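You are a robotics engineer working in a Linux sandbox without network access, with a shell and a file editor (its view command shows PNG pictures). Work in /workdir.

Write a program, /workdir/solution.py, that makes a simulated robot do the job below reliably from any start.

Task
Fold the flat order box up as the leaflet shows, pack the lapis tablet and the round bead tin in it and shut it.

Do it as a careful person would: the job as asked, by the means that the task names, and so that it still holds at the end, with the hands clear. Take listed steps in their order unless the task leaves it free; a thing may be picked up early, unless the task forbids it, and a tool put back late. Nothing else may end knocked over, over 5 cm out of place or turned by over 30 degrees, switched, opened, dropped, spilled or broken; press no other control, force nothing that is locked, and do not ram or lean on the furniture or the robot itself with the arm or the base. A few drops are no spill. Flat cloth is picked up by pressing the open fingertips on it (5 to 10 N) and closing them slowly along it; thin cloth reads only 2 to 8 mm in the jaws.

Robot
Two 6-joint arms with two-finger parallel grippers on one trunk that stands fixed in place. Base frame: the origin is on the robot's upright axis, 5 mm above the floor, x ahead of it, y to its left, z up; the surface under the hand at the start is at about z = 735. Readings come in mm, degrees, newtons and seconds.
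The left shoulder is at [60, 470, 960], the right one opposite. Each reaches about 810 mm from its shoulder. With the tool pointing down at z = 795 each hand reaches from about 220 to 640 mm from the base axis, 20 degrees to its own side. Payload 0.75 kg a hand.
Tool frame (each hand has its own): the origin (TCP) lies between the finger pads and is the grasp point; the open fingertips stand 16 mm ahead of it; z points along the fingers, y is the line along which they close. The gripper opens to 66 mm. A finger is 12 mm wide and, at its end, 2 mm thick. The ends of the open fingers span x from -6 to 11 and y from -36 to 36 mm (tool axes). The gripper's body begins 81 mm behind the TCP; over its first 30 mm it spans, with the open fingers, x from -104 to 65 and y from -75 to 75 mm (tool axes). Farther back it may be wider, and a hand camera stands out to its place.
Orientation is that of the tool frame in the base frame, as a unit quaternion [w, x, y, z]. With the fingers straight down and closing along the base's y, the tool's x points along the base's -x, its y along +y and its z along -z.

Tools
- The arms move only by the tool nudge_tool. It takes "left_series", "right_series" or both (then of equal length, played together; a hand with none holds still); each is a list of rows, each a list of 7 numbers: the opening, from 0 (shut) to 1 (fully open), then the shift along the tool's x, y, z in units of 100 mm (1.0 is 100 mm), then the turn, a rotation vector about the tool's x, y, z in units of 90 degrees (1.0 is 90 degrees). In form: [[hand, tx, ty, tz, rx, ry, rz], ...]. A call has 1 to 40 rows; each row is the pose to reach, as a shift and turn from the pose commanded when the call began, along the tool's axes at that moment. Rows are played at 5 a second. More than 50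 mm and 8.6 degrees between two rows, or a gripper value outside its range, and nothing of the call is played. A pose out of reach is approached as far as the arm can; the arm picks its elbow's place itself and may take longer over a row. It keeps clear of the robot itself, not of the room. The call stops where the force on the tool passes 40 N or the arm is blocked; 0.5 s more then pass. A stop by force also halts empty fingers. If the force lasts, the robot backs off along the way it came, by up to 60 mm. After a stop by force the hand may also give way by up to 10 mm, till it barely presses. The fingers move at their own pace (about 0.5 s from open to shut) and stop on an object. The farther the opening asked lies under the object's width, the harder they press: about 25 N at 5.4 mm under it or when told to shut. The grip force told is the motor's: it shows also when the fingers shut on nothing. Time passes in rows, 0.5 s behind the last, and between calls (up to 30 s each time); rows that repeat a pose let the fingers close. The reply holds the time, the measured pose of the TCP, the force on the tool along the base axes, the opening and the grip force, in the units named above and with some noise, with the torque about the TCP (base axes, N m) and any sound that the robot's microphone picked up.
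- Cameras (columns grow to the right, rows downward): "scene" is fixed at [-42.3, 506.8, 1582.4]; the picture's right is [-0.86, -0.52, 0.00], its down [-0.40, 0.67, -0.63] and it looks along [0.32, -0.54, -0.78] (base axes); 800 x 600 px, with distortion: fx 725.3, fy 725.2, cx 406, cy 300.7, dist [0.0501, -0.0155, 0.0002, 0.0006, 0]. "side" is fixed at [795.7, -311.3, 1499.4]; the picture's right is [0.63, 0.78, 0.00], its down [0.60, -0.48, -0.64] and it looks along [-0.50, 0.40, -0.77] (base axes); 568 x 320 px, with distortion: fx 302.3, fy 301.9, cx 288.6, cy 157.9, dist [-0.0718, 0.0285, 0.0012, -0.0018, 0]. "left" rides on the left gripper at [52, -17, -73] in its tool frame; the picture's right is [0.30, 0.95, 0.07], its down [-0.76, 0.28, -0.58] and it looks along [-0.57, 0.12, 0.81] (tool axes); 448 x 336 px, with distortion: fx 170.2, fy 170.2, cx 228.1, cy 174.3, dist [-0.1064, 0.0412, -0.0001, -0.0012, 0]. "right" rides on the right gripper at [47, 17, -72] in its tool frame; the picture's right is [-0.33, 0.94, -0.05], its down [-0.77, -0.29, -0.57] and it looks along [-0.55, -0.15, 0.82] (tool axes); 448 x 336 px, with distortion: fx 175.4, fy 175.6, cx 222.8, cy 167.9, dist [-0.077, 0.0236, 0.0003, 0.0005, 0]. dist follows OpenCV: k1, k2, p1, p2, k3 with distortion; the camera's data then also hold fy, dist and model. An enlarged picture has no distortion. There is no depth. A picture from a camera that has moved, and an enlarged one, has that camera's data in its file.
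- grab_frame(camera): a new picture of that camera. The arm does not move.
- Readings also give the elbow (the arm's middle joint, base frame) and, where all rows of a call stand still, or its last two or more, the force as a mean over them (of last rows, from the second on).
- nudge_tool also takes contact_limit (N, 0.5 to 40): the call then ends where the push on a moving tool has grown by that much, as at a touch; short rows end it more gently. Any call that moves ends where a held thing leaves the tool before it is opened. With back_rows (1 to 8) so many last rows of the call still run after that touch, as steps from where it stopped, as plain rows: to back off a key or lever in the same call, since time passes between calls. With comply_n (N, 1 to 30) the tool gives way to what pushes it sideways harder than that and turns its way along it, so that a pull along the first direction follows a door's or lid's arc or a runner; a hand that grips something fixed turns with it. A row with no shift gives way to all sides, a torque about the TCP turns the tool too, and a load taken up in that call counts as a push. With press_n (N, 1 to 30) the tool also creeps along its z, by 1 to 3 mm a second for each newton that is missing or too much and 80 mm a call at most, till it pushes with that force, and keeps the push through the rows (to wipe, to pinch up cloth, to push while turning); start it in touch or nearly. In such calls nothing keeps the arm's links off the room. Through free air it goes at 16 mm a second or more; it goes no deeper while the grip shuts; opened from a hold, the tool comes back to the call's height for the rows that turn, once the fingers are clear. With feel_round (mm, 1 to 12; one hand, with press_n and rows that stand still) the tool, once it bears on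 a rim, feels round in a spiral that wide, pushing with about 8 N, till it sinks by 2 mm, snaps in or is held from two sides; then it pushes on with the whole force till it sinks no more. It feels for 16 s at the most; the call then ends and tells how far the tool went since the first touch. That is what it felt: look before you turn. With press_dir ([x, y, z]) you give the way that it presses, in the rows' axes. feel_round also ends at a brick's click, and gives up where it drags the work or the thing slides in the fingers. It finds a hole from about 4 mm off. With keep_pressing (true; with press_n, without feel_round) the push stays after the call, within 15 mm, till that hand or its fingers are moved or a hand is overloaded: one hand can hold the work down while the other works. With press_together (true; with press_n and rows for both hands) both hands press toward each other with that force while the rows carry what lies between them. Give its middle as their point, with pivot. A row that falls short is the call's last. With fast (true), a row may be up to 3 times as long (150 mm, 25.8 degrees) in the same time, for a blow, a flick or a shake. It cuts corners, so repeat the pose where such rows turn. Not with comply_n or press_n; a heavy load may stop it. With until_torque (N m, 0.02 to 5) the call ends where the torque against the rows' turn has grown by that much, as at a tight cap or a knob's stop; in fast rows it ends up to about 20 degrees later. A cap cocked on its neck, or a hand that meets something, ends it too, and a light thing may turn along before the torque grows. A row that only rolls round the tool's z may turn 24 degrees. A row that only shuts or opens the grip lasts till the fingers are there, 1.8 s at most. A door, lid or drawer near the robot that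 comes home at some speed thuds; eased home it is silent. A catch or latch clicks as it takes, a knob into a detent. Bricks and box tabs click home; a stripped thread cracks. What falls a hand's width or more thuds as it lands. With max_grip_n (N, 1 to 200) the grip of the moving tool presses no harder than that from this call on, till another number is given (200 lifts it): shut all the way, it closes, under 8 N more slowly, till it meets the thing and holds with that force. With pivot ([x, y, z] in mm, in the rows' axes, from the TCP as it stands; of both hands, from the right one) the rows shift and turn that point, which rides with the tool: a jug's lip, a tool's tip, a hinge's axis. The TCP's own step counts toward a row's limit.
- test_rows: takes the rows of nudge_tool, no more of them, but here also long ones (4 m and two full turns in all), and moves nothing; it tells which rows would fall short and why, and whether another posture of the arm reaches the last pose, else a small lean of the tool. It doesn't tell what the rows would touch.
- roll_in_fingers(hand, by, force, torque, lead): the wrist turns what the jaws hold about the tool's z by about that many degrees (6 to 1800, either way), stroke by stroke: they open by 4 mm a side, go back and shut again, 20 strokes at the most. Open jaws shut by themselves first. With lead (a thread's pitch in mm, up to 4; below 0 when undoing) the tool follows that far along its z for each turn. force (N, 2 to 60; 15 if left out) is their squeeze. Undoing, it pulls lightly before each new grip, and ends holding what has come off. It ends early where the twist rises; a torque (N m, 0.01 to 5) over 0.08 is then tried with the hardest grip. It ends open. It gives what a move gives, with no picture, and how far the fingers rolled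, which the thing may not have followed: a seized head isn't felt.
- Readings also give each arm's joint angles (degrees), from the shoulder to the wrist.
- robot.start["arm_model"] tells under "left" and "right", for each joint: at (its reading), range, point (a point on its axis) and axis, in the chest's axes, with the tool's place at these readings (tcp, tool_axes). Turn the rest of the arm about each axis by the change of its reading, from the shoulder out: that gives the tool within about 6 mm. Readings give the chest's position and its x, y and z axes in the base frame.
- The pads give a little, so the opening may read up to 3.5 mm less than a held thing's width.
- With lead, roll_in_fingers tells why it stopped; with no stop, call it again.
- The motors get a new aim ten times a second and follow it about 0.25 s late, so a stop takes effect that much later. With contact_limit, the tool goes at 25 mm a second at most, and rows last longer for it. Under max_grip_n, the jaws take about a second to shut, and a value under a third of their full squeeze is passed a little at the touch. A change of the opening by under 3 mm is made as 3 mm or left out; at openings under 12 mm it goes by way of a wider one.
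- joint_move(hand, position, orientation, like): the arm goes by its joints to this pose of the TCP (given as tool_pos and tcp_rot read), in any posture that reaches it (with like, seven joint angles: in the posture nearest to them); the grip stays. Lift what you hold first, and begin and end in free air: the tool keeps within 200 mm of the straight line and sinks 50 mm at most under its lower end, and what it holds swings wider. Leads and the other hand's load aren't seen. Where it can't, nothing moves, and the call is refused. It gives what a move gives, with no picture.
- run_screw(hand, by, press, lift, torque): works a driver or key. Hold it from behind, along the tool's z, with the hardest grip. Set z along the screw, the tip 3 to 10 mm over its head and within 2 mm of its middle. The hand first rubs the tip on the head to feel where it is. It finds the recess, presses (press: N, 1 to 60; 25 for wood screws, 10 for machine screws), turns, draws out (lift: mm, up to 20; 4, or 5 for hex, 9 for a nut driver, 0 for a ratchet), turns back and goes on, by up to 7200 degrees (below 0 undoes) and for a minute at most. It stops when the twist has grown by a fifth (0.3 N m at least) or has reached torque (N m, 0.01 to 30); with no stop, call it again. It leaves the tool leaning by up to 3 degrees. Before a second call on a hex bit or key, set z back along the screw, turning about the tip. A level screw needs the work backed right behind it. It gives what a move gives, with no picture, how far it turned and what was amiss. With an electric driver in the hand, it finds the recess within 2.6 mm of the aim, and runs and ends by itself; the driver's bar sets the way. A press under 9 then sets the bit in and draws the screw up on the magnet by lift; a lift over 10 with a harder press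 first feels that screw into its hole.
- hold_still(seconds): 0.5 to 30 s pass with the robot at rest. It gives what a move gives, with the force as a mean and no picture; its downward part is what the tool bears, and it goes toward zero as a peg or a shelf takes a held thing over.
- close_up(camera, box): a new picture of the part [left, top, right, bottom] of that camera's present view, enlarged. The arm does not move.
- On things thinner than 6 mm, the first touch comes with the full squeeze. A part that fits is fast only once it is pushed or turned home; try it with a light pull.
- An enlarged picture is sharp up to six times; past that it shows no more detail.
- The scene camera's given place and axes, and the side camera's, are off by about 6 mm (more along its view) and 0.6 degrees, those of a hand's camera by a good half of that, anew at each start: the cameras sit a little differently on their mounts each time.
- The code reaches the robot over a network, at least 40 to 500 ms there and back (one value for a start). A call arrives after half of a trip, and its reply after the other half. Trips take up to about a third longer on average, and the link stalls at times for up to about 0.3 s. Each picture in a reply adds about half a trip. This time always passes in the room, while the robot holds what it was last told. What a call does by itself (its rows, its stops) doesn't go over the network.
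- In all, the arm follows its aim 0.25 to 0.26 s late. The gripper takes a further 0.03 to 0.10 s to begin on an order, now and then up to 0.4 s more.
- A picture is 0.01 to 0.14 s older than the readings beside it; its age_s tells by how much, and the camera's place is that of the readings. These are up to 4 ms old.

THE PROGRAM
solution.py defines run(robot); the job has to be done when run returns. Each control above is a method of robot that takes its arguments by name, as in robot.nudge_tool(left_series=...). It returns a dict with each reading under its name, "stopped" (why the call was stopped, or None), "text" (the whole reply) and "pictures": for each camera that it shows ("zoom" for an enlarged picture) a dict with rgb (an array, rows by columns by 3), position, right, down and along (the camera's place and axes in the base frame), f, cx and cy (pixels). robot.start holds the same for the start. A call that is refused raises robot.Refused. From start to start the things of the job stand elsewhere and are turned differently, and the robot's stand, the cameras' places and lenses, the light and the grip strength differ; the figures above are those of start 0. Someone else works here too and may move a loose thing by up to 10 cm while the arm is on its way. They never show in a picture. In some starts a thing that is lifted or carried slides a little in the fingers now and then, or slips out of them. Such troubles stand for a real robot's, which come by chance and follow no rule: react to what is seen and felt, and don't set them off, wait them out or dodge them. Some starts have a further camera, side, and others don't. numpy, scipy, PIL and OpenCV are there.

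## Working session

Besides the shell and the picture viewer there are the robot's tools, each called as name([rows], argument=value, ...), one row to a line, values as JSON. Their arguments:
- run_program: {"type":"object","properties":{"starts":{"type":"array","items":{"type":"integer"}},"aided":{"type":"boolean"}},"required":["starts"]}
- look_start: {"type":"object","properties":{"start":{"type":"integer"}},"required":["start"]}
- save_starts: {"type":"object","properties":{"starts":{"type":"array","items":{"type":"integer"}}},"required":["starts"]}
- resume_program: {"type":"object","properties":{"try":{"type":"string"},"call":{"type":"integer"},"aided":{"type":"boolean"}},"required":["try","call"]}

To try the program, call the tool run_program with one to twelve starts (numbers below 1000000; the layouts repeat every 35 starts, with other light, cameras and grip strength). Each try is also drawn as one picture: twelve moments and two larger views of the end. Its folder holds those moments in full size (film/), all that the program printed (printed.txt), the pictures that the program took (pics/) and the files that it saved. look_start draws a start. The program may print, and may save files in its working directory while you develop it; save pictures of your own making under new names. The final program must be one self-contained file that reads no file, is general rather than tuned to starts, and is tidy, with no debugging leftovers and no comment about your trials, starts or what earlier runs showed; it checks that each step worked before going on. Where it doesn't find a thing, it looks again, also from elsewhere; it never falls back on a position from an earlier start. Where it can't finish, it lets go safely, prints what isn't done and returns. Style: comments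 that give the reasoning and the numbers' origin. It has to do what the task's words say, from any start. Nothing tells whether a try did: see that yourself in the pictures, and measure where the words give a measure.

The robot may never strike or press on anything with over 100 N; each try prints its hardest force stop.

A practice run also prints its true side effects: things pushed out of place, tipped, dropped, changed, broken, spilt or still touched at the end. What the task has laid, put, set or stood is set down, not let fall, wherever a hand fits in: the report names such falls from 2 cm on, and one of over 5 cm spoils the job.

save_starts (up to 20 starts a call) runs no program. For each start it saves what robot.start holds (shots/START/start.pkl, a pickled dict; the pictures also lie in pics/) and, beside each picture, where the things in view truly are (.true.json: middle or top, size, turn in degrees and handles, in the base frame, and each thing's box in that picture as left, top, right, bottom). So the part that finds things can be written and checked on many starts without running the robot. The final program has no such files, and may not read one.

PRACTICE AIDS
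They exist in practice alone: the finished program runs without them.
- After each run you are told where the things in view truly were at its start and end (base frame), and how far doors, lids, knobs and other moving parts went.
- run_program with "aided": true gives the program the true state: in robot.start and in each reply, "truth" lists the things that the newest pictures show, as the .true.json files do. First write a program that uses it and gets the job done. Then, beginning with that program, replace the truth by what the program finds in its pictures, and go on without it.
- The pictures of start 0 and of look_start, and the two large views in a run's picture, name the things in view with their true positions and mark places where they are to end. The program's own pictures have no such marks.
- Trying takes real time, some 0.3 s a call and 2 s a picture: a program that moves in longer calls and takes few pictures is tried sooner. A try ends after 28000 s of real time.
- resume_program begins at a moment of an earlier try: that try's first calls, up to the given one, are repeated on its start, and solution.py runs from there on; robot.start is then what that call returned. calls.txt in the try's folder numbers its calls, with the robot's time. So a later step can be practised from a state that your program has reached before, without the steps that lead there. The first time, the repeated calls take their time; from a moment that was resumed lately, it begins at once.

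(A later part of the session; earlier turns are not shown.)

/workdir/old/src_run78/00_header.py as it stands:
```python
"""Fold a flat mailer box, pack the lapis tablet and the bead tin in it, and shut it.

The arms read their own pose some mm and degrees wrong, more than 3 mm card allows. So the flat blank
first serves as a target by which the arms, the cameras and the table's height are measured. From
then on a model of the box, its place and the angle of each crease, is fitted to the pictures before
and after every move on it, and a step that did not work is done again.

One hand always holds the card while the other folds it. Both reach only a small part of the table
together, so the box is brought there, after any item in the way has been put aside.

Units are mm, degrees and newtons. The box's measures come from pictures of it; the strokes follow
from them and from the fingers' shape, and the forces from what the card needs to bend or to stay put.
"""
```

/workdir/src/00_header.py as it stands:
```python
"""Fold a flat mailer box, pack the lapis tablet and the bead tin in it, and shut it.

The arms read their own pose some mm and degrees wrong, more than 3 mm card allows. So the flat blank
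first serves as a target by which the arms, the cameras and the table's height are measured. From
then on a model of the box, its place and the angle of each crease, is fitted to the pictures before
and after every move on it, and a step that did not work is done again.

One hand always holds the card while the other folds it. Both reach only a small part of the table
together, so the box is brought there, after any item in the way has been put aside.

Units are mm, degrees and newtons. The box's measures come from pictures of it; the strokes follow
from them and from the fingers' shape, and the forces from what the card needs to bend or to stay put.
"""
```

```bash
cd /workdir && ls && cat fin.sh && cat mk.sh && wc -l src/*.py
```

```text
an.py
an2.py
c1.py
cal1.py
cal2.py
cal7.py
cal_start7.py
chk.sh
col.py
col2.py
col3.py
d.py
d_all.py
dry.py
e.py
e1.py
e2.py
e3.py
e4.py
e5.py
e6.py
e7.py
e8.py
e9.py
ed.py
f.sh
fake.py
fin.sh
fl.py
gap.py
geo.py
joints.pkl
k.py
kin0.py
kin1.py
last.sh
lg.py
lib0.py
log.pkl
mk.sh
mkcal.py
mont.py
o.sh
old
out.txt
p1.py
p2.py
pics
pin.py
pl.py
pl2.py
probe.py
rec.pkl
rec.py
rect.py
rp.py
runs
sag.py
sag2.py
sh.py
shots
solution.py
src
st_back_wall_299.b64
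st_back_wall_302.b64
st_back_wall_305.b64
st_back_wall_306.b64
st_back_wall_308.b64
st_back_wall_309.b64
st_back_wall_337.b64
st_back_wall_355.b64
st_back_wall_356.b64
st_back_wall_384.b64
st_far_back_ear_172.b64
st_far_back_ear_174.b64
st_far_back_ear_176.b64
st_far_back_ear_180.b64
st_far_back_ear_183.b64
st_far_back_ear_193.b64
st_far_back_ear_210.b64
st_far_back_ear_212.b64
st_far_back_ear_228.b64
st_far_front_ear_226.b64
st_far_front_ear_228.b64
st_far_front_ear_230.b64
st_far_front_ear_234.b64
st_far_front_ear_239.b64
st_far_front_ear_254.b64
st_far_front_ear_264.b64
st_far_front_ear_282.b64
st_far_front_ear_283.b64
st_far_side_120.b64
st_far_side_76.b64
st_far_side_78.b64
st_far_side_82.b64
st_far_side_84.b64
st_far_side_93.b64
st_far_wing_329.b64
st_far_wing_332.b64
st_far_wing_335.b64
st_far_wing_338.b64
st_far_wing_339.b64
st_far_wing_367.b64
st_far_wing_385.b64
st_far_wing_404.b64
st_far_wing_411.b64
st_far_wing_419.b64
st_flap_389.b64
st_flap_396.b64
st_flap_403.b64
st_flap_406.b64
st_flap_408.b64
st_flap_411.b64
st_flap_436.b64
st_flap_454.b64
st_flap_475.b64
st_flap_478.b64
st_flap_488.b64
st_front_wall_253.b64
st_front_wall_255.b64
st_front_wall_257.b64
st_front_wall_261.b64
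st_front_wall_262.b64
st_front_wall_281.b64
st_front_wall_291.b64
st_front_wall_309.b64
st_front_wall_310.b64
st_lid_463.b64
st_lid_484.b64
st_lid_487.b64
st_lid_491.b64
st_lid_494.b64
st_lid_505.b64
st_lid_511.b64
st_lid_529.b64
st_lid_549.b64
st_lid_563.b64
st_lid_586.b64
st_near_back_ear_145.b64
st_near_back_ear_147.b64
st_near_back_ear_149.b64
st_near_back_ear_152.b64
st_near_back_ear_153.b64
st_near_back_ear_170.b64
st_near_back_ear_183.b64
st_near_back_ear_185.b64
st_near_back_ear_201.b64
st_near_front_ear_199.b64
st_near_front_ear_201.b64
st_near_front_ear_203.b64
st_near_front_ear_207.b64
st_near_front_ear_214.b64
st_near_front_ear_216.b64
st_near_front_ear_237.b64
st_near_front_ear_243.b64
st_near_front_ear_255.b64
st_near_side_104.b64
st_near_side_106.b64
st_near_side_110.b64
st_near_side_124.b64
st_near_side_133.b64
st_near_side_140.b64
st_near_side_155.b64
st_near_side_160.b64
st_near_wing_356.b64
st_near_wing_365.b64
st_near_wing_366.b64
st_near_wing_372.b64
st_near_wing_375.b64
st_near_wing_379.b64
st_near_wing_407.b64
st_near_wing_425.b64
st_near_wing_433.b64
st_near_wing_438.b64
st_near_wing_459.b64
st_packing_412.b64
st_packing_423.b64
st_packing_430.b64
st_packing_433.b64
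st_packing_435.b64
st_packing_442.b64
st_packing_463.b64
st_packing_481.b64
st_packing_502.b64
st_packing_515.b64
st_tablet_505.b64
st_tin_528.b64
start0
stiff.py
t1.py
t10.py
t11.py
t12.py
t13.py
t14.py
t15.py
t16.py
t17.py
t2.py
t3.py
t4.py
t5.py
t6.py
t7.py
t8.py
t9.py
tf1.py
tf2.py
tf3.py
tmp
top.py
top2.py
top3.py
tr.py
tv1.py
w1.py
w2.py
w3.py
w4.py
w5.py
why.py
why2.py
wp.py
x1.py
x2.py
x3.py
x4.py
python3 - <<'P'
import glob,re
s=open('src/00_header.py').read()+'\n\n\n'.join(open(f).read().strip('\n') for f in sorted(glob.glob('src/[1-9]*.py')))+'\n'
open('solution.py','w').write(s)
P
# mk.sh [cfg-python] [state-file]
cat src/[1-9]*.py src/dev.py src/dev2.py > solution.py
echo "CFG.update($1)" >> solution.py
if [ -n "$2" ]; then echo "CFG['state']='$(cat $2)'" >> solution.py; ls $2; fi
if [ -n "$3" ]; then cat $3 >> solution.py; fi
    13 src/00_header.py
   144 src/10_geometry.py
    35 src/15_hand.py
   253 src/20_arm.py
   128 src/30_box.py
   362 src/35_vision.py
   117 src/37_eyes.py
   121 src/40_room.py
   399 src/50_bench.py
   462 src/60_work.py
   156 src/70_job.py
    41 src/dev.py
    97 src/dev2.py
    25 src/devhand.py
  2353 total
```

```bash
cd /workdir && cat src/37_eyes.py
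```

```text
class Eyes:
    """Takes the pictures."""

    def __init__(self, robot, room, arms):
        self.robot, self.room, self.arms = robot, room, arms
        pictures, hands = robot.start["pictures"], {arm.name: arm for arm in arms}
        self.cameras = {name: Camera(name, picture, hands.get(name)) for name, picture in pictures.items()}
        self.fixed = [name for name in pictures if name not in hands]
        self.first = {name: self.develop(name, picture) for name, picture in pictures.items()}

    def develop(self, name, picture):
        screens = []
        for arm in self.arms:
            q = arm.solve(arm.tip)
            body, upper_arm = arm.body(q, arm.width), np.linspace([*arm.chain(q)[1], 42], [*arm.shoulder, 50], 7)
            screens += [body[:8]] if arm.name == name else [body, upper_arm]
            if arm.width > 40 and arm.grip < arm.width - 8:     # it holds an item
                screens.append([[*arm.tip[:3, 3], 32]])
        return View(self.cameras[name], picture, self.room, np.vstack(screens))

    def whole(self, name):
        return self.develop(name, self.robot.grab_frame(camera=name)["pictures"][name])

    def close_ups(self, points, arms):
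        """Views of these points from the fixed cameras and these arms, as far as they are in sight."""
        views = []
        for name in [arm.name for arm in arms] + self.fixed:
            camera, lens = self.cameras[name], self.first[name]
            at = lens.pixels(points, camera.arm.tip @ camera.mount if camera.arm else camera.mount)
            low, high = (np.clip(corner, 0, lens.size).astype(int) for corner in (at.min(0), at.max(0)))
            if (high - low > .7 * lens.size).any():
                views.append(self.whole(name))
            elif (high - low > 10).all():
                reply = self.robot.close_up(camera=name, box=[*low.tolist(), *high.tolist()])
                views.append(self.develop(name, reply["pictures"]["zoom"]))
        return views


def padded(points, by):
    return np.vstack([points + by * way for way in (X, -X, Y, -Y)])


# ---------------------------------------------------------------- calibration

# A hand camera's pose as measured against the blank while it lay in its place number `lie`,
# or, with no `lie`, against its own fingers.
Sighting = namedtuple("Sighting", "camera q lie pose weight")

# How far each error may be expected to go: joint offsets, flex per N m, the camera's mount.
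ERROR_SIZES = np.array([2, 2, 2, 2, 2, 2, .01, .08, .25, 1, 1, 1, 3, 3, 4, .5, .5, .5])
# What the errors leave unexplained at the fingertips, in mm and degrees.
ARM_SCATTER, FINGER_SCATTER = np.repeat([.6, .15], 3), np.repeat([.2, 1.], 3)


class Calibration:
    """Finds the errors of the arms' readings, with the flat blank as the target."""

    def __init__(self, cameras):
        self.cameras, self.sightings, self.lies = cameras, [], []
        self.errors = np.zeros((2, len(ERROR_SIZES)))

    def note(self, view, lie, T, covariance, scatter):
        lever = inv(view.camera.mount)[:3, 3]
        scatter = scatter * np.block([[np.eye(3), np.cross(np.eye(3), np.radians(lever))], [np.zeros((3, 3)), np.eye(3)]])
        self.sightings.append(Sighting(view.camera, view.q, lie, T, inv(np.linalg.cholesky(covariance + scatter @ scatter.T))))

    def sight_fingers(self, view):
        view.pose = view.camera.told
        count, covariance = fit_camera(view, lambda reach: finger_outline(view, reach), (14, 8, 4, 2), (3, .35))
        if count > 25:
            self.note(view, None, view.pose, covariance, FINGER_SCATTER)
        view.pose = view.camera.true_pose(view)
        return count > 25

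    def sight_blank(self, view):
        blank = Box(self.lies[-1])
        view.pose = view.camera.true_pose(view)
        count, covariance = fit_camera(view, lambda reach: box_outline(view, blank, reach), (24, 16, 8, 4, 2))
        if count > 70:
            self.note(view, len(self.lies) - 1, inv(blank.frame) @ view.pose, covariance, ARM_SCATTER)
            self.solve()
        return count > 70

    def misses(self, sighting):
        camera = sighting.camera
        expected = camera.mount
        if sighting.lie is not None:
            expected = inv(self.lies[sighting.lie]) @ camera.arm.true_pose(sighting.q) @ expected
        return sighting.weight @ between(sighting.pose, expected)

    def solve(self):
        """Set the arms' errors and the blank's places to fit all sightings."""
        def misses(change):
            values = first + change
            self.errors = values[:self.errors.size].reshape(2, -1)
            for camera, errors in zip(self.cameras, self.errors * ERROR_SIZES):
                camera.arm.offset, camera.arm.flex, camera.mount = errors[:6], errors[6:12], camera.told @ small(errors[12:])
            height, *lies = values[self.errors.size:]
            self.lies = [pose([x, y, height], rz(turn)) for x, y, turn in np.reshape(lies, (-1, 3))]
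            return np.concatenate([self.errors.ravel(), change[self.errors.size:] / 100, *map(self.misses, self.sightings)])

        first = np.r_[self.errors.ravel(), self.lies[-1][2, 3],
                      np.ravel([[*T[:2, 3], heading(T[:, 0])] for T in self.lies])]
        misses(least_squares(misses, 0 * first, loss="soft_l1", f_scale=2, max_nfev=30, ftol=1e-4).x)

    def agrees(self):
        """Whether the blank has lain still in its last place. If not, the sightings of that place are
        dropped; else only the few that do not fit, as those from a flat angle may not."""
        last = [s for s in self.sightings if s.lie == len(self.lies) - 1]
        fits = [abs(self.misses(s)).max() < 6 for s in last]
        still = sum(fits) >= max(6, .75 * len(fits)) and any(fits[-2:])
        self.sightings = [s for s in self.sightings if s.lie != len(self.lies) - 1]
        self.sightings += [s for s, fit in zip(last, fits) if fit and still]
        self.solve()
        return still
```

```bash
cd /workdir && cat src/35_vision.py
```

```text
# ---------------------------------------------------------------- pictures

CARD_COLOUR = np.array([1.16, 1, .84])      # its hue under white light; each camera is balanced to it
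BURNT_OUT = 232                             # brightness from which a picture's hues are clipped


def told_pose(picture):
    axes = np.column_stack([picture["right"], picture["down"], picture["along"]])
    return pose(picture["position"], Rotation.from_matrix(axes).as_matrix())


class Camera:
    """What has to be put right in a camera's place and colours."""

    def __init__(self, name, picture, arm):
        self.name, self.arm, self.dazzled = name, arm, True
        rgb = picture["rgb"].reshape(-1, 3) + 8.
        dark = rgb[rgb.sum(1) <= np.percentile(rgb.sum(1), 25)]      # mostly the robot itself, which is grey
        self.gain = [1.03, 1, 1.02] / np.median(dark / dark[:, 1:2], 0)
        self.told = inv(arm.read) @ told_pose(picture) if arm else told_pose(picture)
        self.mount = self.told      # its true pose; for a hand camera, seen from the fingertips

    def true_pose(self, view):
        error = self.mount @ inv(self.told)
        if self.arm:
            error = self.arm.true_pose(view.q) @ error @ inv(self.arm.forward(view.q))
        return error @ view.told

    def balance(self, views, blank):
        """Take the colours from the blank. Its brighter half is card even if the aim is some cm off.
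        Strong light burns the card out; then what is white has to pass for card."""
        points = apply(blank.frame, Grid((-60, -260), (60, 160), 10).at(CARD))
        rgb = np.vstack([view.sample(view.pixels(points))[view.sees(points)] for view in views if view.camera is self])
        if len(rgb) > 50:
            card = np.median(rgb[rgb[:, 0] >= np.median(rgb[:, 0])], 0)
            gain, self.dazzled = CARD_COLOUR * card[1] / card, card[1] > BURNT_OUT - 10
            if card[1] < BURNT_OUT + 10 and (gain / self.gain).max() < 1.25:
                self.gain = gain


class View:
    """A picture of the room, the camera that took it, and the balls that stood in its way."""

    def __init__(self, camera, picture, room, screens):
        self.camera, self.room, self.screens = camera, room, screens
        self.rgb = cv2.GaussianBlur(picture["rgb"].astype(np.float32), (0, 0), .7) + 8
        self.focal = np.array([picture["f"], picture.get("fy", picture["f"])])
        self.centre = np.array([picture["cx"], picture["cy"]])
        self.dist = np.zeros(5) if picture.get("dist") is None else picture["dist"]
        self.size = np.array(self.rgb.shape[1::-1])
        self.told = told_pose(picture)
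        self.q = camera.arm and camera.arm.q
        self.pose = camera.true_pose(self)

    def pixels(self, points, camera=None):
        p = apply(inv(self.pose if camera is None else camera), points)
        x, y = (np.clip(p[..., i] / np.maximum(p[..., 2], 1), -3, 3) for i in (0, 1))
        k1, k2, p1, p2, k3 = self.dist
        r2 = x * x + y * y
        bent = np.minimum(r2, 1.5 * norm(self.centre / self.focal) ** 2)   # the model holds in view only
        scale = 1 + bent * (k1 + bent * (k2 + bent * k3))
        return self.centre + self.focal * np.stack([x * scale + 2 * p1 * x * y + p2 * (r2 + 2 * x * x),
                                                    y * scale + 2 * p2 * x * y + p1 * (r2 + 2 * y * y)], -1)

    def grain(self, points):
        """How many mm a pixel covers at these points."""
        return np.maximum(apply(inv(self.pose), points)[..., 2], 1) / self.focal[0]

    def sees(self, points):
        at = self.pixels(points)
        rays, centres = points - self.pose[:3, 3], self.screens[:, :3] - self.pose[:3, 3]
        lengths = norm(rays, axis=-1, keepdims=True)
        along = np.float32(rays / lengths) @ np.float32(centres.T)
        grazing = np.sqrt(np.maximum((centres ** 2).sum(1) - (self.screens[:, 3] + 3) ** 2, 0))
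        return ((at > 1) & (at < self.size - 2)).all(-1) & ~((along > grazing) & (along < lengths)).any(-1)

    def sample(self, pixels):
        found = cv2.remap(self.rgb, pixels.astype(np.float32).reshape(len(pixels), -1, 2), None,
                          cv2.INTER_LINEAR, borderValue=(1, 1, 1))
        return found.reshape(*pixels.shape[:-1], 3)

    def colours(self, pixels):
        """Red, green and blue at these pixels, balanced; outside the picture black."""
        rgb = self.sample(pixels)
        burnt = self.camera.dazzled & (rgb[..., :2].min(-1, keepdims=True) > BURNT_OUT)
        return np.moveaxis(np.where(burnt, rgb[..., :1] * CARD_COLOUR / CARD_COLOUR[0], rgb * self.camera.gain), -1, 0)

    def shows(self, points):
        """Which of these points are in sight, and which of them look like card and like mat."""
        seen, rgb = self.sees(points), self.colours(self.pixels(points))
        return seen, seen & is_card(rgb), seen & is_mat(rgb)

    def shadows(self, box):
        """The parts of the table that the box's faces hide."""
        eye, table = self.pose[:3, 3], box.frame[2, 3]
        return [eye + (face - eye) * (eye[2] - table) / np.maximum(eye[2] - face[:, 2:], 10) for face in box.faces()]

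    def across(self, points, along, outward):
        """Pixels of points on edges that run `along`, and the picture's normals of these edges."""
        at = self.pixels(points)
        normals = (self.pixels(points + along) - at)[:, ::-1] * [1, -1]
        normals /= norm(normals, axis=1, keepdims=True) + 1e-9
        return at, normals * np.sign((normals * (self.pixels(points + outward) - at)).sum(1, keepdims=True))

    def find_edges(self, at, normals, reach, judge):
        """Search `reach` pixels along the normals for the sharpest step that `judge` accepts."""
        steps = np.arange(-reach - 3, reach + 3.1, .5)
        rgb = self.colours(at[:, None] + normals[:, None] * steps[:, None])
        slope = abs(rgb[:2, :, 5:-7] - rgb[:2, :, 7:-5]).sum(0)
        merit = slope * judge(rgb[:, :, :-12], rgb[:, :, 12:]) * (np.minimum(rgb[0, :, :-12], rgb[0, :, 12:]) > 8)
        rows, best = np.arange(len(at)), merit.argmax(1).clip(1, slope.shape[1] - 2)
        before, peak, after = (slope[rows, best + i] for i in (-1, 0, 1))
        shift = steps[6:-6][best] + np.clip((after - before) / (4 * peak - 2 * before - 2 * after + 1e-6), -1, 1) / 2
        return at + normals * shift[:, None], merit[rows, best] > 14


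def warmth(rgb):
    """About 0.24 for card, 0 for grey, and below that for the mat."""
    return np.log(rgb[0] / np.sqrt(rgb[1] * rgb[2]))


def greenness(rgb):
    """About -0.02 for card, paper and the arms; for the mat 0.04 under glare, else 0.1 or more."""
    return np.log(rgb[1] / rgb[0] ** .6 / rgb[2] ** .4)


def is_card(rgb):
    return (warmth(rgb) > .05) & (rgb[0] > 70)


def is_mat(rgb):
    return (greenness(rgb) > .025) & (rgb[1] > np.maximum(rgb[0], .72 * rgb[2])) & (rgb[1] > 40)


def card_on_mat(inside, outside):
    return (warmth(inside) > np.maximum(warmth(outside) + .2, .03)) & (outside[1] > 1.05 * outside[0])


def finger_on_anything(inside, outside):
    return (inside.max(0) < 110) & (outside[1] > 1.4 * inside[1])


class Outline:
    """Edges found in a picture, and the points of a model that belong on them."""

    def __init__(self, view, places):
        self.view, self.places, self.points = view, places, {}
        self.found, self.normals = np.zeros((2, 0, 2))

    def search(self, name, points, at, normals, reach, judge):
        if len(points):
            found, good = self.view.find_edges(at, normals, reach, judge)
            self.points[name] = points[good]
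            self.found, self.normals = np.vstack([self.found, found[good]]), np.vstack([self.normals, normals[good]])

    def model(self, places=None):
        places = places or self.places
        return np.vstack([np.zeros((0, 3))] + [apply(places[name], p) for name, p in self.points.items()])

    def misses(self, places=None, camera=None):
        """Pixels by which the model would miss the edges from these places or this camera."""
        return ((self.view.pixels(self.model(places), camera) - self.found) * self.normals).sum(1)


def box_outline(view, box, reach):
    """Where the box's edges stand against the mat."""
    outline, mask = Outline(view, box.places()), paint(view.size, map(view.pixels, box.faces()))
    for name, T in outline.places.items():
        points, out = RIMS[name]
        sight = apply(inv(T), view.pose[:3, 3]) - points
        # Of a cut edge's two borders, the outline is the one between a seen and an unseen face.
        face = -np.sign((sight * out).sum(1) * sight[:, 2])[:, None] * Z
        points = points + face * CARD / 2
        at, normals = view.across(apply(T, points), np.cross(out, Z) @ T[:3, :3].T, (out + face) @ T[:3, :3].T)
        bare = lookup(mask, at + 3 * normals) + lookup(mask, at + 5 * normals) == 0
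        bare &= ((at > 4) & (at < view.size - 5)).all(1) & view.sees(apply(T, points))
        outline.search(name, points[bare], at[bare], normals[bare], reach, card_on_mat)
    return outline


def finger_outline(view, reach):
    """Where the ends of its own open fingers show in a hand camera whose pose is told from them."""
    edges = []
    for side in (1, -1):
        flats = [0, -side, -FINGER_GAP], [0, side, FINGER_GAP + FINGER_THICKENS]
        for v, flat in enumerate(flats):
            edges += [(on_finger(side, OPEN, u, v, 0), X, flat, Z) for u in np.linspace(-.7, .7, 5)]
            for u in (1, -1):
                edge = on_finger(side, OPEN, u, v, np.arange(3, 22, 2))
                edges += [(point, edge[1] - edge[0], flat, [u, 0, FINGER_WIDENS + u * FINGER_DRIFT]) for point in edge]
    points, along, one, other = np.array(edges).transpose(1, 0, 2)
    sight = view.pose[:3, 3] - points
    bare = (sight * one).sum(1) * (sight * other).sum(1) < 0
    outline = Outline(view, {"hand": np.eye(4)})
    outline.search("hand", points[bare], *view.across(points[bare], along[bare], (one + other)[bare]),
                   reach, finger_on_anything)
    return outline


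def fit_camera(view, outline_within, reaches=(16, 8, 4, 2), doubt=(20, 4)):
    """Move the view's camera, by about `doubt` mm and degrees at most, until an outline fits.
    Gives the number of edge points that agree and the covariance of the camera's pose."""
    first = view.pose
    shift = np.zeros(6)
    for reach in reaches:
        outline = outline_within(reach)
        shift, covariance = robust_fit(lambda v: outline.misses(camera=first @ small(v)) * 4 / reach,
                                       np.repeat(doubt, 3), shift)
        view.pose = first @ small(shift)
    return (abs(outline.misses()) < .7).sum(), covariance


def fit_box(views, box):
    """The box's place and folds, near the given ones, that best fit its outline in all views, and
    how many mm its place is still in doubt. A hand camera counts for more than a fixed one, since
    it shares what is left of its arm's errors."""
    def shaped(v):
        return Box(box.frame @ pose([*v[:2], 0], rz(v[2])), {n: box.angles[n] + d for n, d in zip(PANELS, v[3:])})

    def misses(v):
        places, shifts = shaped(v).places(), v[3 + len(PANELS):].reshape(-1, 3)
        return np.concatenate([outline.misses(places, pose(shift) @ outline.view.pose)
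                               for outline, shift in zip(outlines, shifts)]) * grain / np.hypot(reach / 4, grain / 2)

    doubt = np.concatenate([[15, 15, 5], [2] * len(PANELS)] + [[.5, .5, 1.5] if v.camera.arm else [2, 2, 1] for v in views])
    values = 0. * doubt
    for reach in (20, 10, 5, 3):
        outlines = [box_outline(v, shaped(values), np.clip(round(reach / v.grain(box.frame[:3, 3])), 2, 30)) for v in views]
        grain = np.concatenate([outline.view.grain(outline.model()) for outline in outlines])
        # Neighbouring edge points err together, so ten of them count as one.
        values, covariance = robust_fit(misses, doubt, values, 3, .1)
    return shaped(values), np.sqrt(np.diag(covariance)[:3] @ [1, 1, 4])


def misfit(views, box):
    """The share of the box that looks like mat."""
    seen, _, mat = np.sum([view.shows(box.middles()) for view in views], (0, 2))
    return mat / max(seen, 1)


def find_box(view, box, turns):
    """The best place in a picture for this shape, with card inside it and mat around it, after
    its score between 0 and 1."""
    place = box.frame[:3, 3]
    _, card, mat = np.float32(view.shows(TABLE.at(place[2])))
    sight, near, found = view.pose[:3, 3] - place, Grid((-350, -350), (350, 350), TABLE.cell), []
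    for turn in turns:
        inside = near.paint(face - face[:, 2:] * sight / sight[2] for face in box.put(pose(axes=rz(turn))).faces())
        ring = ~inside & (near.distance(inside) < 20)
        score = cv2.filter2D(card - mat, -1, inside / inside.sum(), borderType=cv2.BORDER_CONSTANT)
        score *= cv2.filter2D(mat, -1, ring / ring.sum(), borderType=cv2.BORDER_CONSTANT)
        found.append((score.max(), box.put(pose([*TABLE.xy.reshape(-1, 2)[score.argmax()], place[2]], rz(turn)))))
    return max(found, key=lambda scored: scored[0])


def fluting(view, T, name):
    """How strongly the flutes show where a panel's cut edge would be: light and dark take turns
    along it every few mm, which gives 0.1 or more, against 0.02 on plain card."""
    points, out = RIMS[name]
    cut = (out[:, 0] * np.sign(points[:, 0]) > .7) & ((apply(inv(T), view.pose[:3, 3]) * out).sum(1) > (points * out).sum(1))
    if not cut.any():
        return 0
    ends = apply(T, points[cut, None] + np.cross(out[cut], Z)[:, None] * np.arange(-3, 4)[:, None])
    rgb = view.colours(view.pixels(ends))
    steps = np.minimum(abs(np.log(rgb[0, :, 2:] / rgb[0, :, :-2])), .25).mean(1)
    return (steps * view.sees(ends[:, 3]) * (warmth(rgb).min(1) > 0)).mean()


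def likeness(views, boxes, near):
    """For each box, the mm² of this grid where it would hide card, less twice those of mat. Wood
    and floor beyond the mat look like card, and so may the mat's glare in a flat view."""
    scores, points = np.zeros(len(boxes)), near.at(boxes[0].frame[2, 3])
    for view in views:
        _, card, mat = np.float32(view.shows(points))
        sight = view.pose[:3, 3] - points
        card *= (lookup(view.room.to_edge, TABLE.index(points)) > 3) & (sight[..., 2] > sin(25) * norm(sight, axis=-1))
        scores += [(card - 2 * mat)[near.paint(view.shadows(box))].sum() for box in boxes]
    return scores * near.cell ** 2


def fit_shape(views, box, shapes):
    """The box in the best of these shapes. A panel should hide card and no mat, and have flutes
    at its edge; where neither tells, the angle nearest to the expected one wins."""
    boxes, corners = [box.folded(shape) for shape in shapes], box.moving(shapes)
    border = 20 + np.ptp(corners[:, 2])
    # Scaled so that a strip of 1 mm along an edge, flutes of 0.01 and 10 degrees weigh the same.
    width = max(np.ptp(PANELS[name].outline @ PANELS[name].out[1::-1]) for name in shapes[0])
    scores = likeness(views, boxes, Grid(corners.min(0) - border, corners.max(0) + border, 1.5)) / (2 * width)
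    for (i, variant), name in product(enumerate(boxes), shapes[0]):
        scores[i] -= abs(variant.angles[name] - box.angles[name]) / 10
        if name.endswith(("side", "ear", "wing")):
            scores[i] += sum(100 * max(0, fluting(view, variant.places()[name], name) - .04) for view in views)
    return boxes[scores.argmax()]


def recognise(views, box, shapes):
    """The box near where it is expected. Where the arms hide most of it, it is taken to be there."""
    for _ in range(1 + bool(shapes)):
        shaped = fit_shape(views, box, shapes) if shapes else box
        fitted, doubt = fit_box(views, shaped)
        if doubt > 3:
            return shaped
        box = box.put(fitted.frame)
    return fitted


# The two things to pack: length, width, height and corner radius. Sizes differ by up to 8 %.
ITEMS = {"tablet": np.array([76.5, 48.5, 17, 8]), "tin": np.array([53, 53, 18, 26.5])}
Item = namedtuple("Item", "name frame size")        # frame: middle of its underside, x along its length


def alike(item):
    """The frames from which an item looks the same."""
    return [item.frame @ pose(axes=rz(turn)) for turn in range(0, 360, 30 if item.name == "tin" else 180)]


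def beyond(size, points):
    """How far points, told in its frame, lie outside an item's outline."""
    out = abs(points) - size[:2] / 2 + size[3]
    return norm(np.maximum(out, 0), axis=-1) + np.minimum(out.max(-1), 0) - size[3]


def bare(view, points, box, border):
    """Which of these level points are in sight, and which of them show the mat, its wooden border
    or the box. The tin's lid can take on the hue of card, but then it is paler or much darker."""
    def covered(faces):
        return lookup(cv2.dilate(paint(view.size, map(view.pixels, faces)), None, iterations=2), pixels) > 0

    pixels, level = view.pixels(points), points[0, 0, 2]
    seen, wood, mat = view.shows(points)
    seen &= ~covered(np.maximum(face, [-np.inf, -np.inf, level]) for face in box.faces() if face[:, 2].max() > level)
    rgb = view.colours(pixels)
    card = seen & covered(box.faces()) & (warmth(rgb) > .05)
    if card.any():
        card &= (rgb[0] > .55 * np.median(rgb[0][card])) & (warmth(rgb) > .6 * np.median(warmth(rgb)[card]))
    return seen, seen & (mat | wood & border | card)


def find_item(views, name, area, box, border, needed):
    """The place in this grid where an item's shape is not bare and its surroundings are, which
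    scores up to 2; None if no cell has the score that is `needed` there."""
    base, looks, ground = box.frame[2, 3], 1e-9, 0
    # The tin's side mirrors the mat, so only its lid tells. Sharper views count for more.
    for view, height in product(views, (17, 12 if name == "tin" else 4)):
        points = area.at(base + height)
        seen, empty = bare(view, points, box, border)
        weight = np.maximum(view.grain(points), 1) ** -2
        looks, ground = looks + seen * weight, ground + empty * weight
    solid = np.float32(np.clip(1 - 4 * ground / looks, -1, 1) * (looks > 1e-9))
    reach = area.cell * round(60 / area.cell)
    near, best, found = Grid((-reach, -reach), (reach, reach), area.cell), 0, None
    for scale, turn in product((.88, .94, 1, 1.06), [0] if name == "tin" else range(0, 180, 4)):
        size = ITEMS[name] * scale
        outside = beyond(size, near.xy @ rz(turn)[:2, :2])
        inner, outer = (outside < 0) * np.exp(outside / 8), (outside > 0) * np.exp(-outside / 5)
        score = cv2.filter2D(solid, -1, inner / inner.sum() - outer / outer.sum(), borderType=cv2.BORDER_CONSTANT)
        score *= score > needed
        if score.max() > best:
            best = score.max()
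            found = Item(name, pose([*area.xy.reshape(-1, 2)[score.argmax()], base], rz(turn)), size)
    return found
```

View /workdir/tmp/m.jpg

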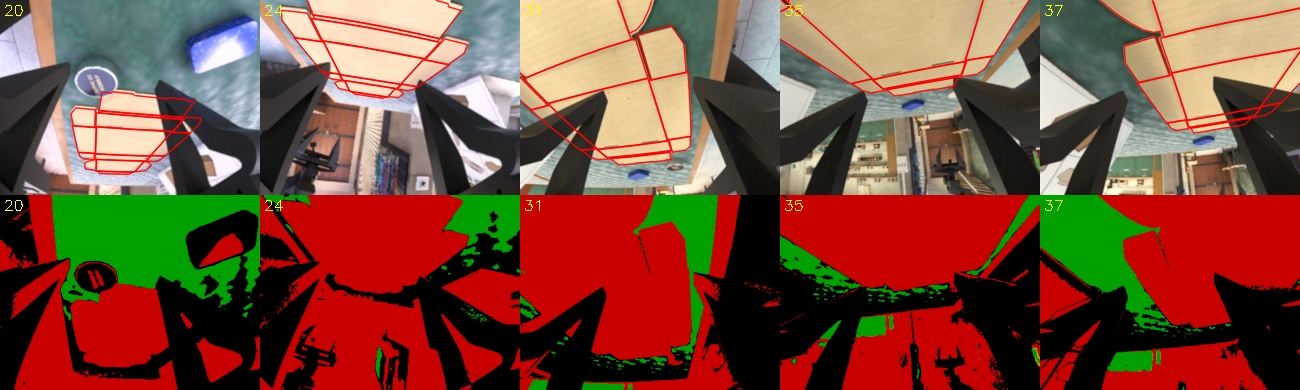

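```bash
cd /workdir && cat x4.py; cat rp.py | head -60
```

```text
from rp import *
import rp,rec
fc=rec.fit_camera
def f(view,ow,reaches=(16,8,4,2),*a):
    p0=view.pose; r=fc(view,ow,reaches,*a)
    if reaches[0]==24: print(view.n,view.camera.name[0],r[0],I(between(p0,view.pose)),end=' | ')
    return r
rec.fit_camera=f
b,V=replay(sys.argv[1]); W=[v for v in V if v.camera.arm][6:]; W=[W[i] for i in (0,2,5,7,8)]
sheet([draw(v,[b.box],260) for v in W]+[draw(masks(v),[],260) for v in W],5)
# replay the pictures of a run's survey through the present vision code
from rec import *
def replay(run,show=None):
    d=sorted(glob.glob('runs/'+run+'*'))[-1] if not os.path.isdir('runs/'+run) else 'runs/'+run
    log=pickle.load(open(d+'/log.pkl','rb'))
    F=sorted(glob.glob(d+'/pics/*.png'),key=lambda p:int(os.path.basename(p).split('_')[0]))[len(log[0]['pics']):]
    for e,f in zip([e for e in log[1:] if e['pics']],F): e['file']=f
    def full(e): return {**e,'pictures':{c:{**p,'rgb':cv2.imread(e.get('file') or f"{d}/pics/000_{c}.png")[...,::-1]} for c,p in e['pics'].items()}}
    class R: start=full(log[0])
    b=Bench(R); P=[e for e in log[1:] if e['pics']]; V=[]
    def nxt(name=None):
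        e=full(P.pop(0)); r=[x for x in log[:e['n']+1] if 'left_tool_pos' in x][-1]
        for a in b.arms.both: a.update(r)
        (c,p),=e['pictures'].items()
        if c=='zoom': c=min(b.eyes.fixed,key=lambda k:norm(b.eyes.cameras[k].told[:3,3]-p['position']))
        v=b.eyes.develop(c,p); v.raw=p['rgb'][...,::-1].copy(); v.n=e['n']; V.append(v); return v
    b.eyes.whole=nxt; b.eyes.close_ups=lambda *a:[nxt() for _ in b.eyes.fixed]
    b.arms.lift=b.arms.swing=b.arms.cross=lambda *a:None
    def cal():
        while list(P[0]['pics'])[0] in('left','right'):
            if len(V)>=20: break
            b.calibration.sight_blank(nxt())
        C=b.calibration; print(run,''.join(str(min(9,int(abs(C.misses(x)).max())))+('f' if x.lie is None else '') for x in C.sightings),end=' ')
        while list(P[0]['pics'])[0]!='zoom': P.pop(0)
        return C.agrees()
    b.calibrate=cal; b.survey()
    T={t['name']:t for e in log[:30] for t in e.get('truth') or []}; B=T['flat order box']
    print(I(b.box.frame[:3,3]-[*B['centre'][:2],B['foot_top_z'][0]]),round(wrap(heading(b.box.frame[:,0])-B['yaw']-180),1),*[(I(i.frame[:2,3]-T[TRUE[n]]['centre'][:2]) if i else None) for n,i in b.items.items()],[(c.gain.round(2).tolist()[::2],int(c.dazzled)) for c in b.eyes.cameras.values()])
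    return b,V
def masks(v):
    import copy; w=copy.copy(v); g=np.dstack(np.meshgrid(np.arange(v.size[0]),np.arange(v.size[1]))); rgb=v.colours(g); w.raw=np.uint8(np.dstack([0*rgb[0],is_mat(rgb)*160,is_card(rgb)*200])); return w
if __name__=='__main__':
    for r in sys.argv[1:]: b,V=replay(r)
    V=[V[i] for i in(0,1,2,3,6,7)]; sheet([draw(v,[b.box],220) for v in V]+[draw(masks(v),[],220) for v in V],6)
```

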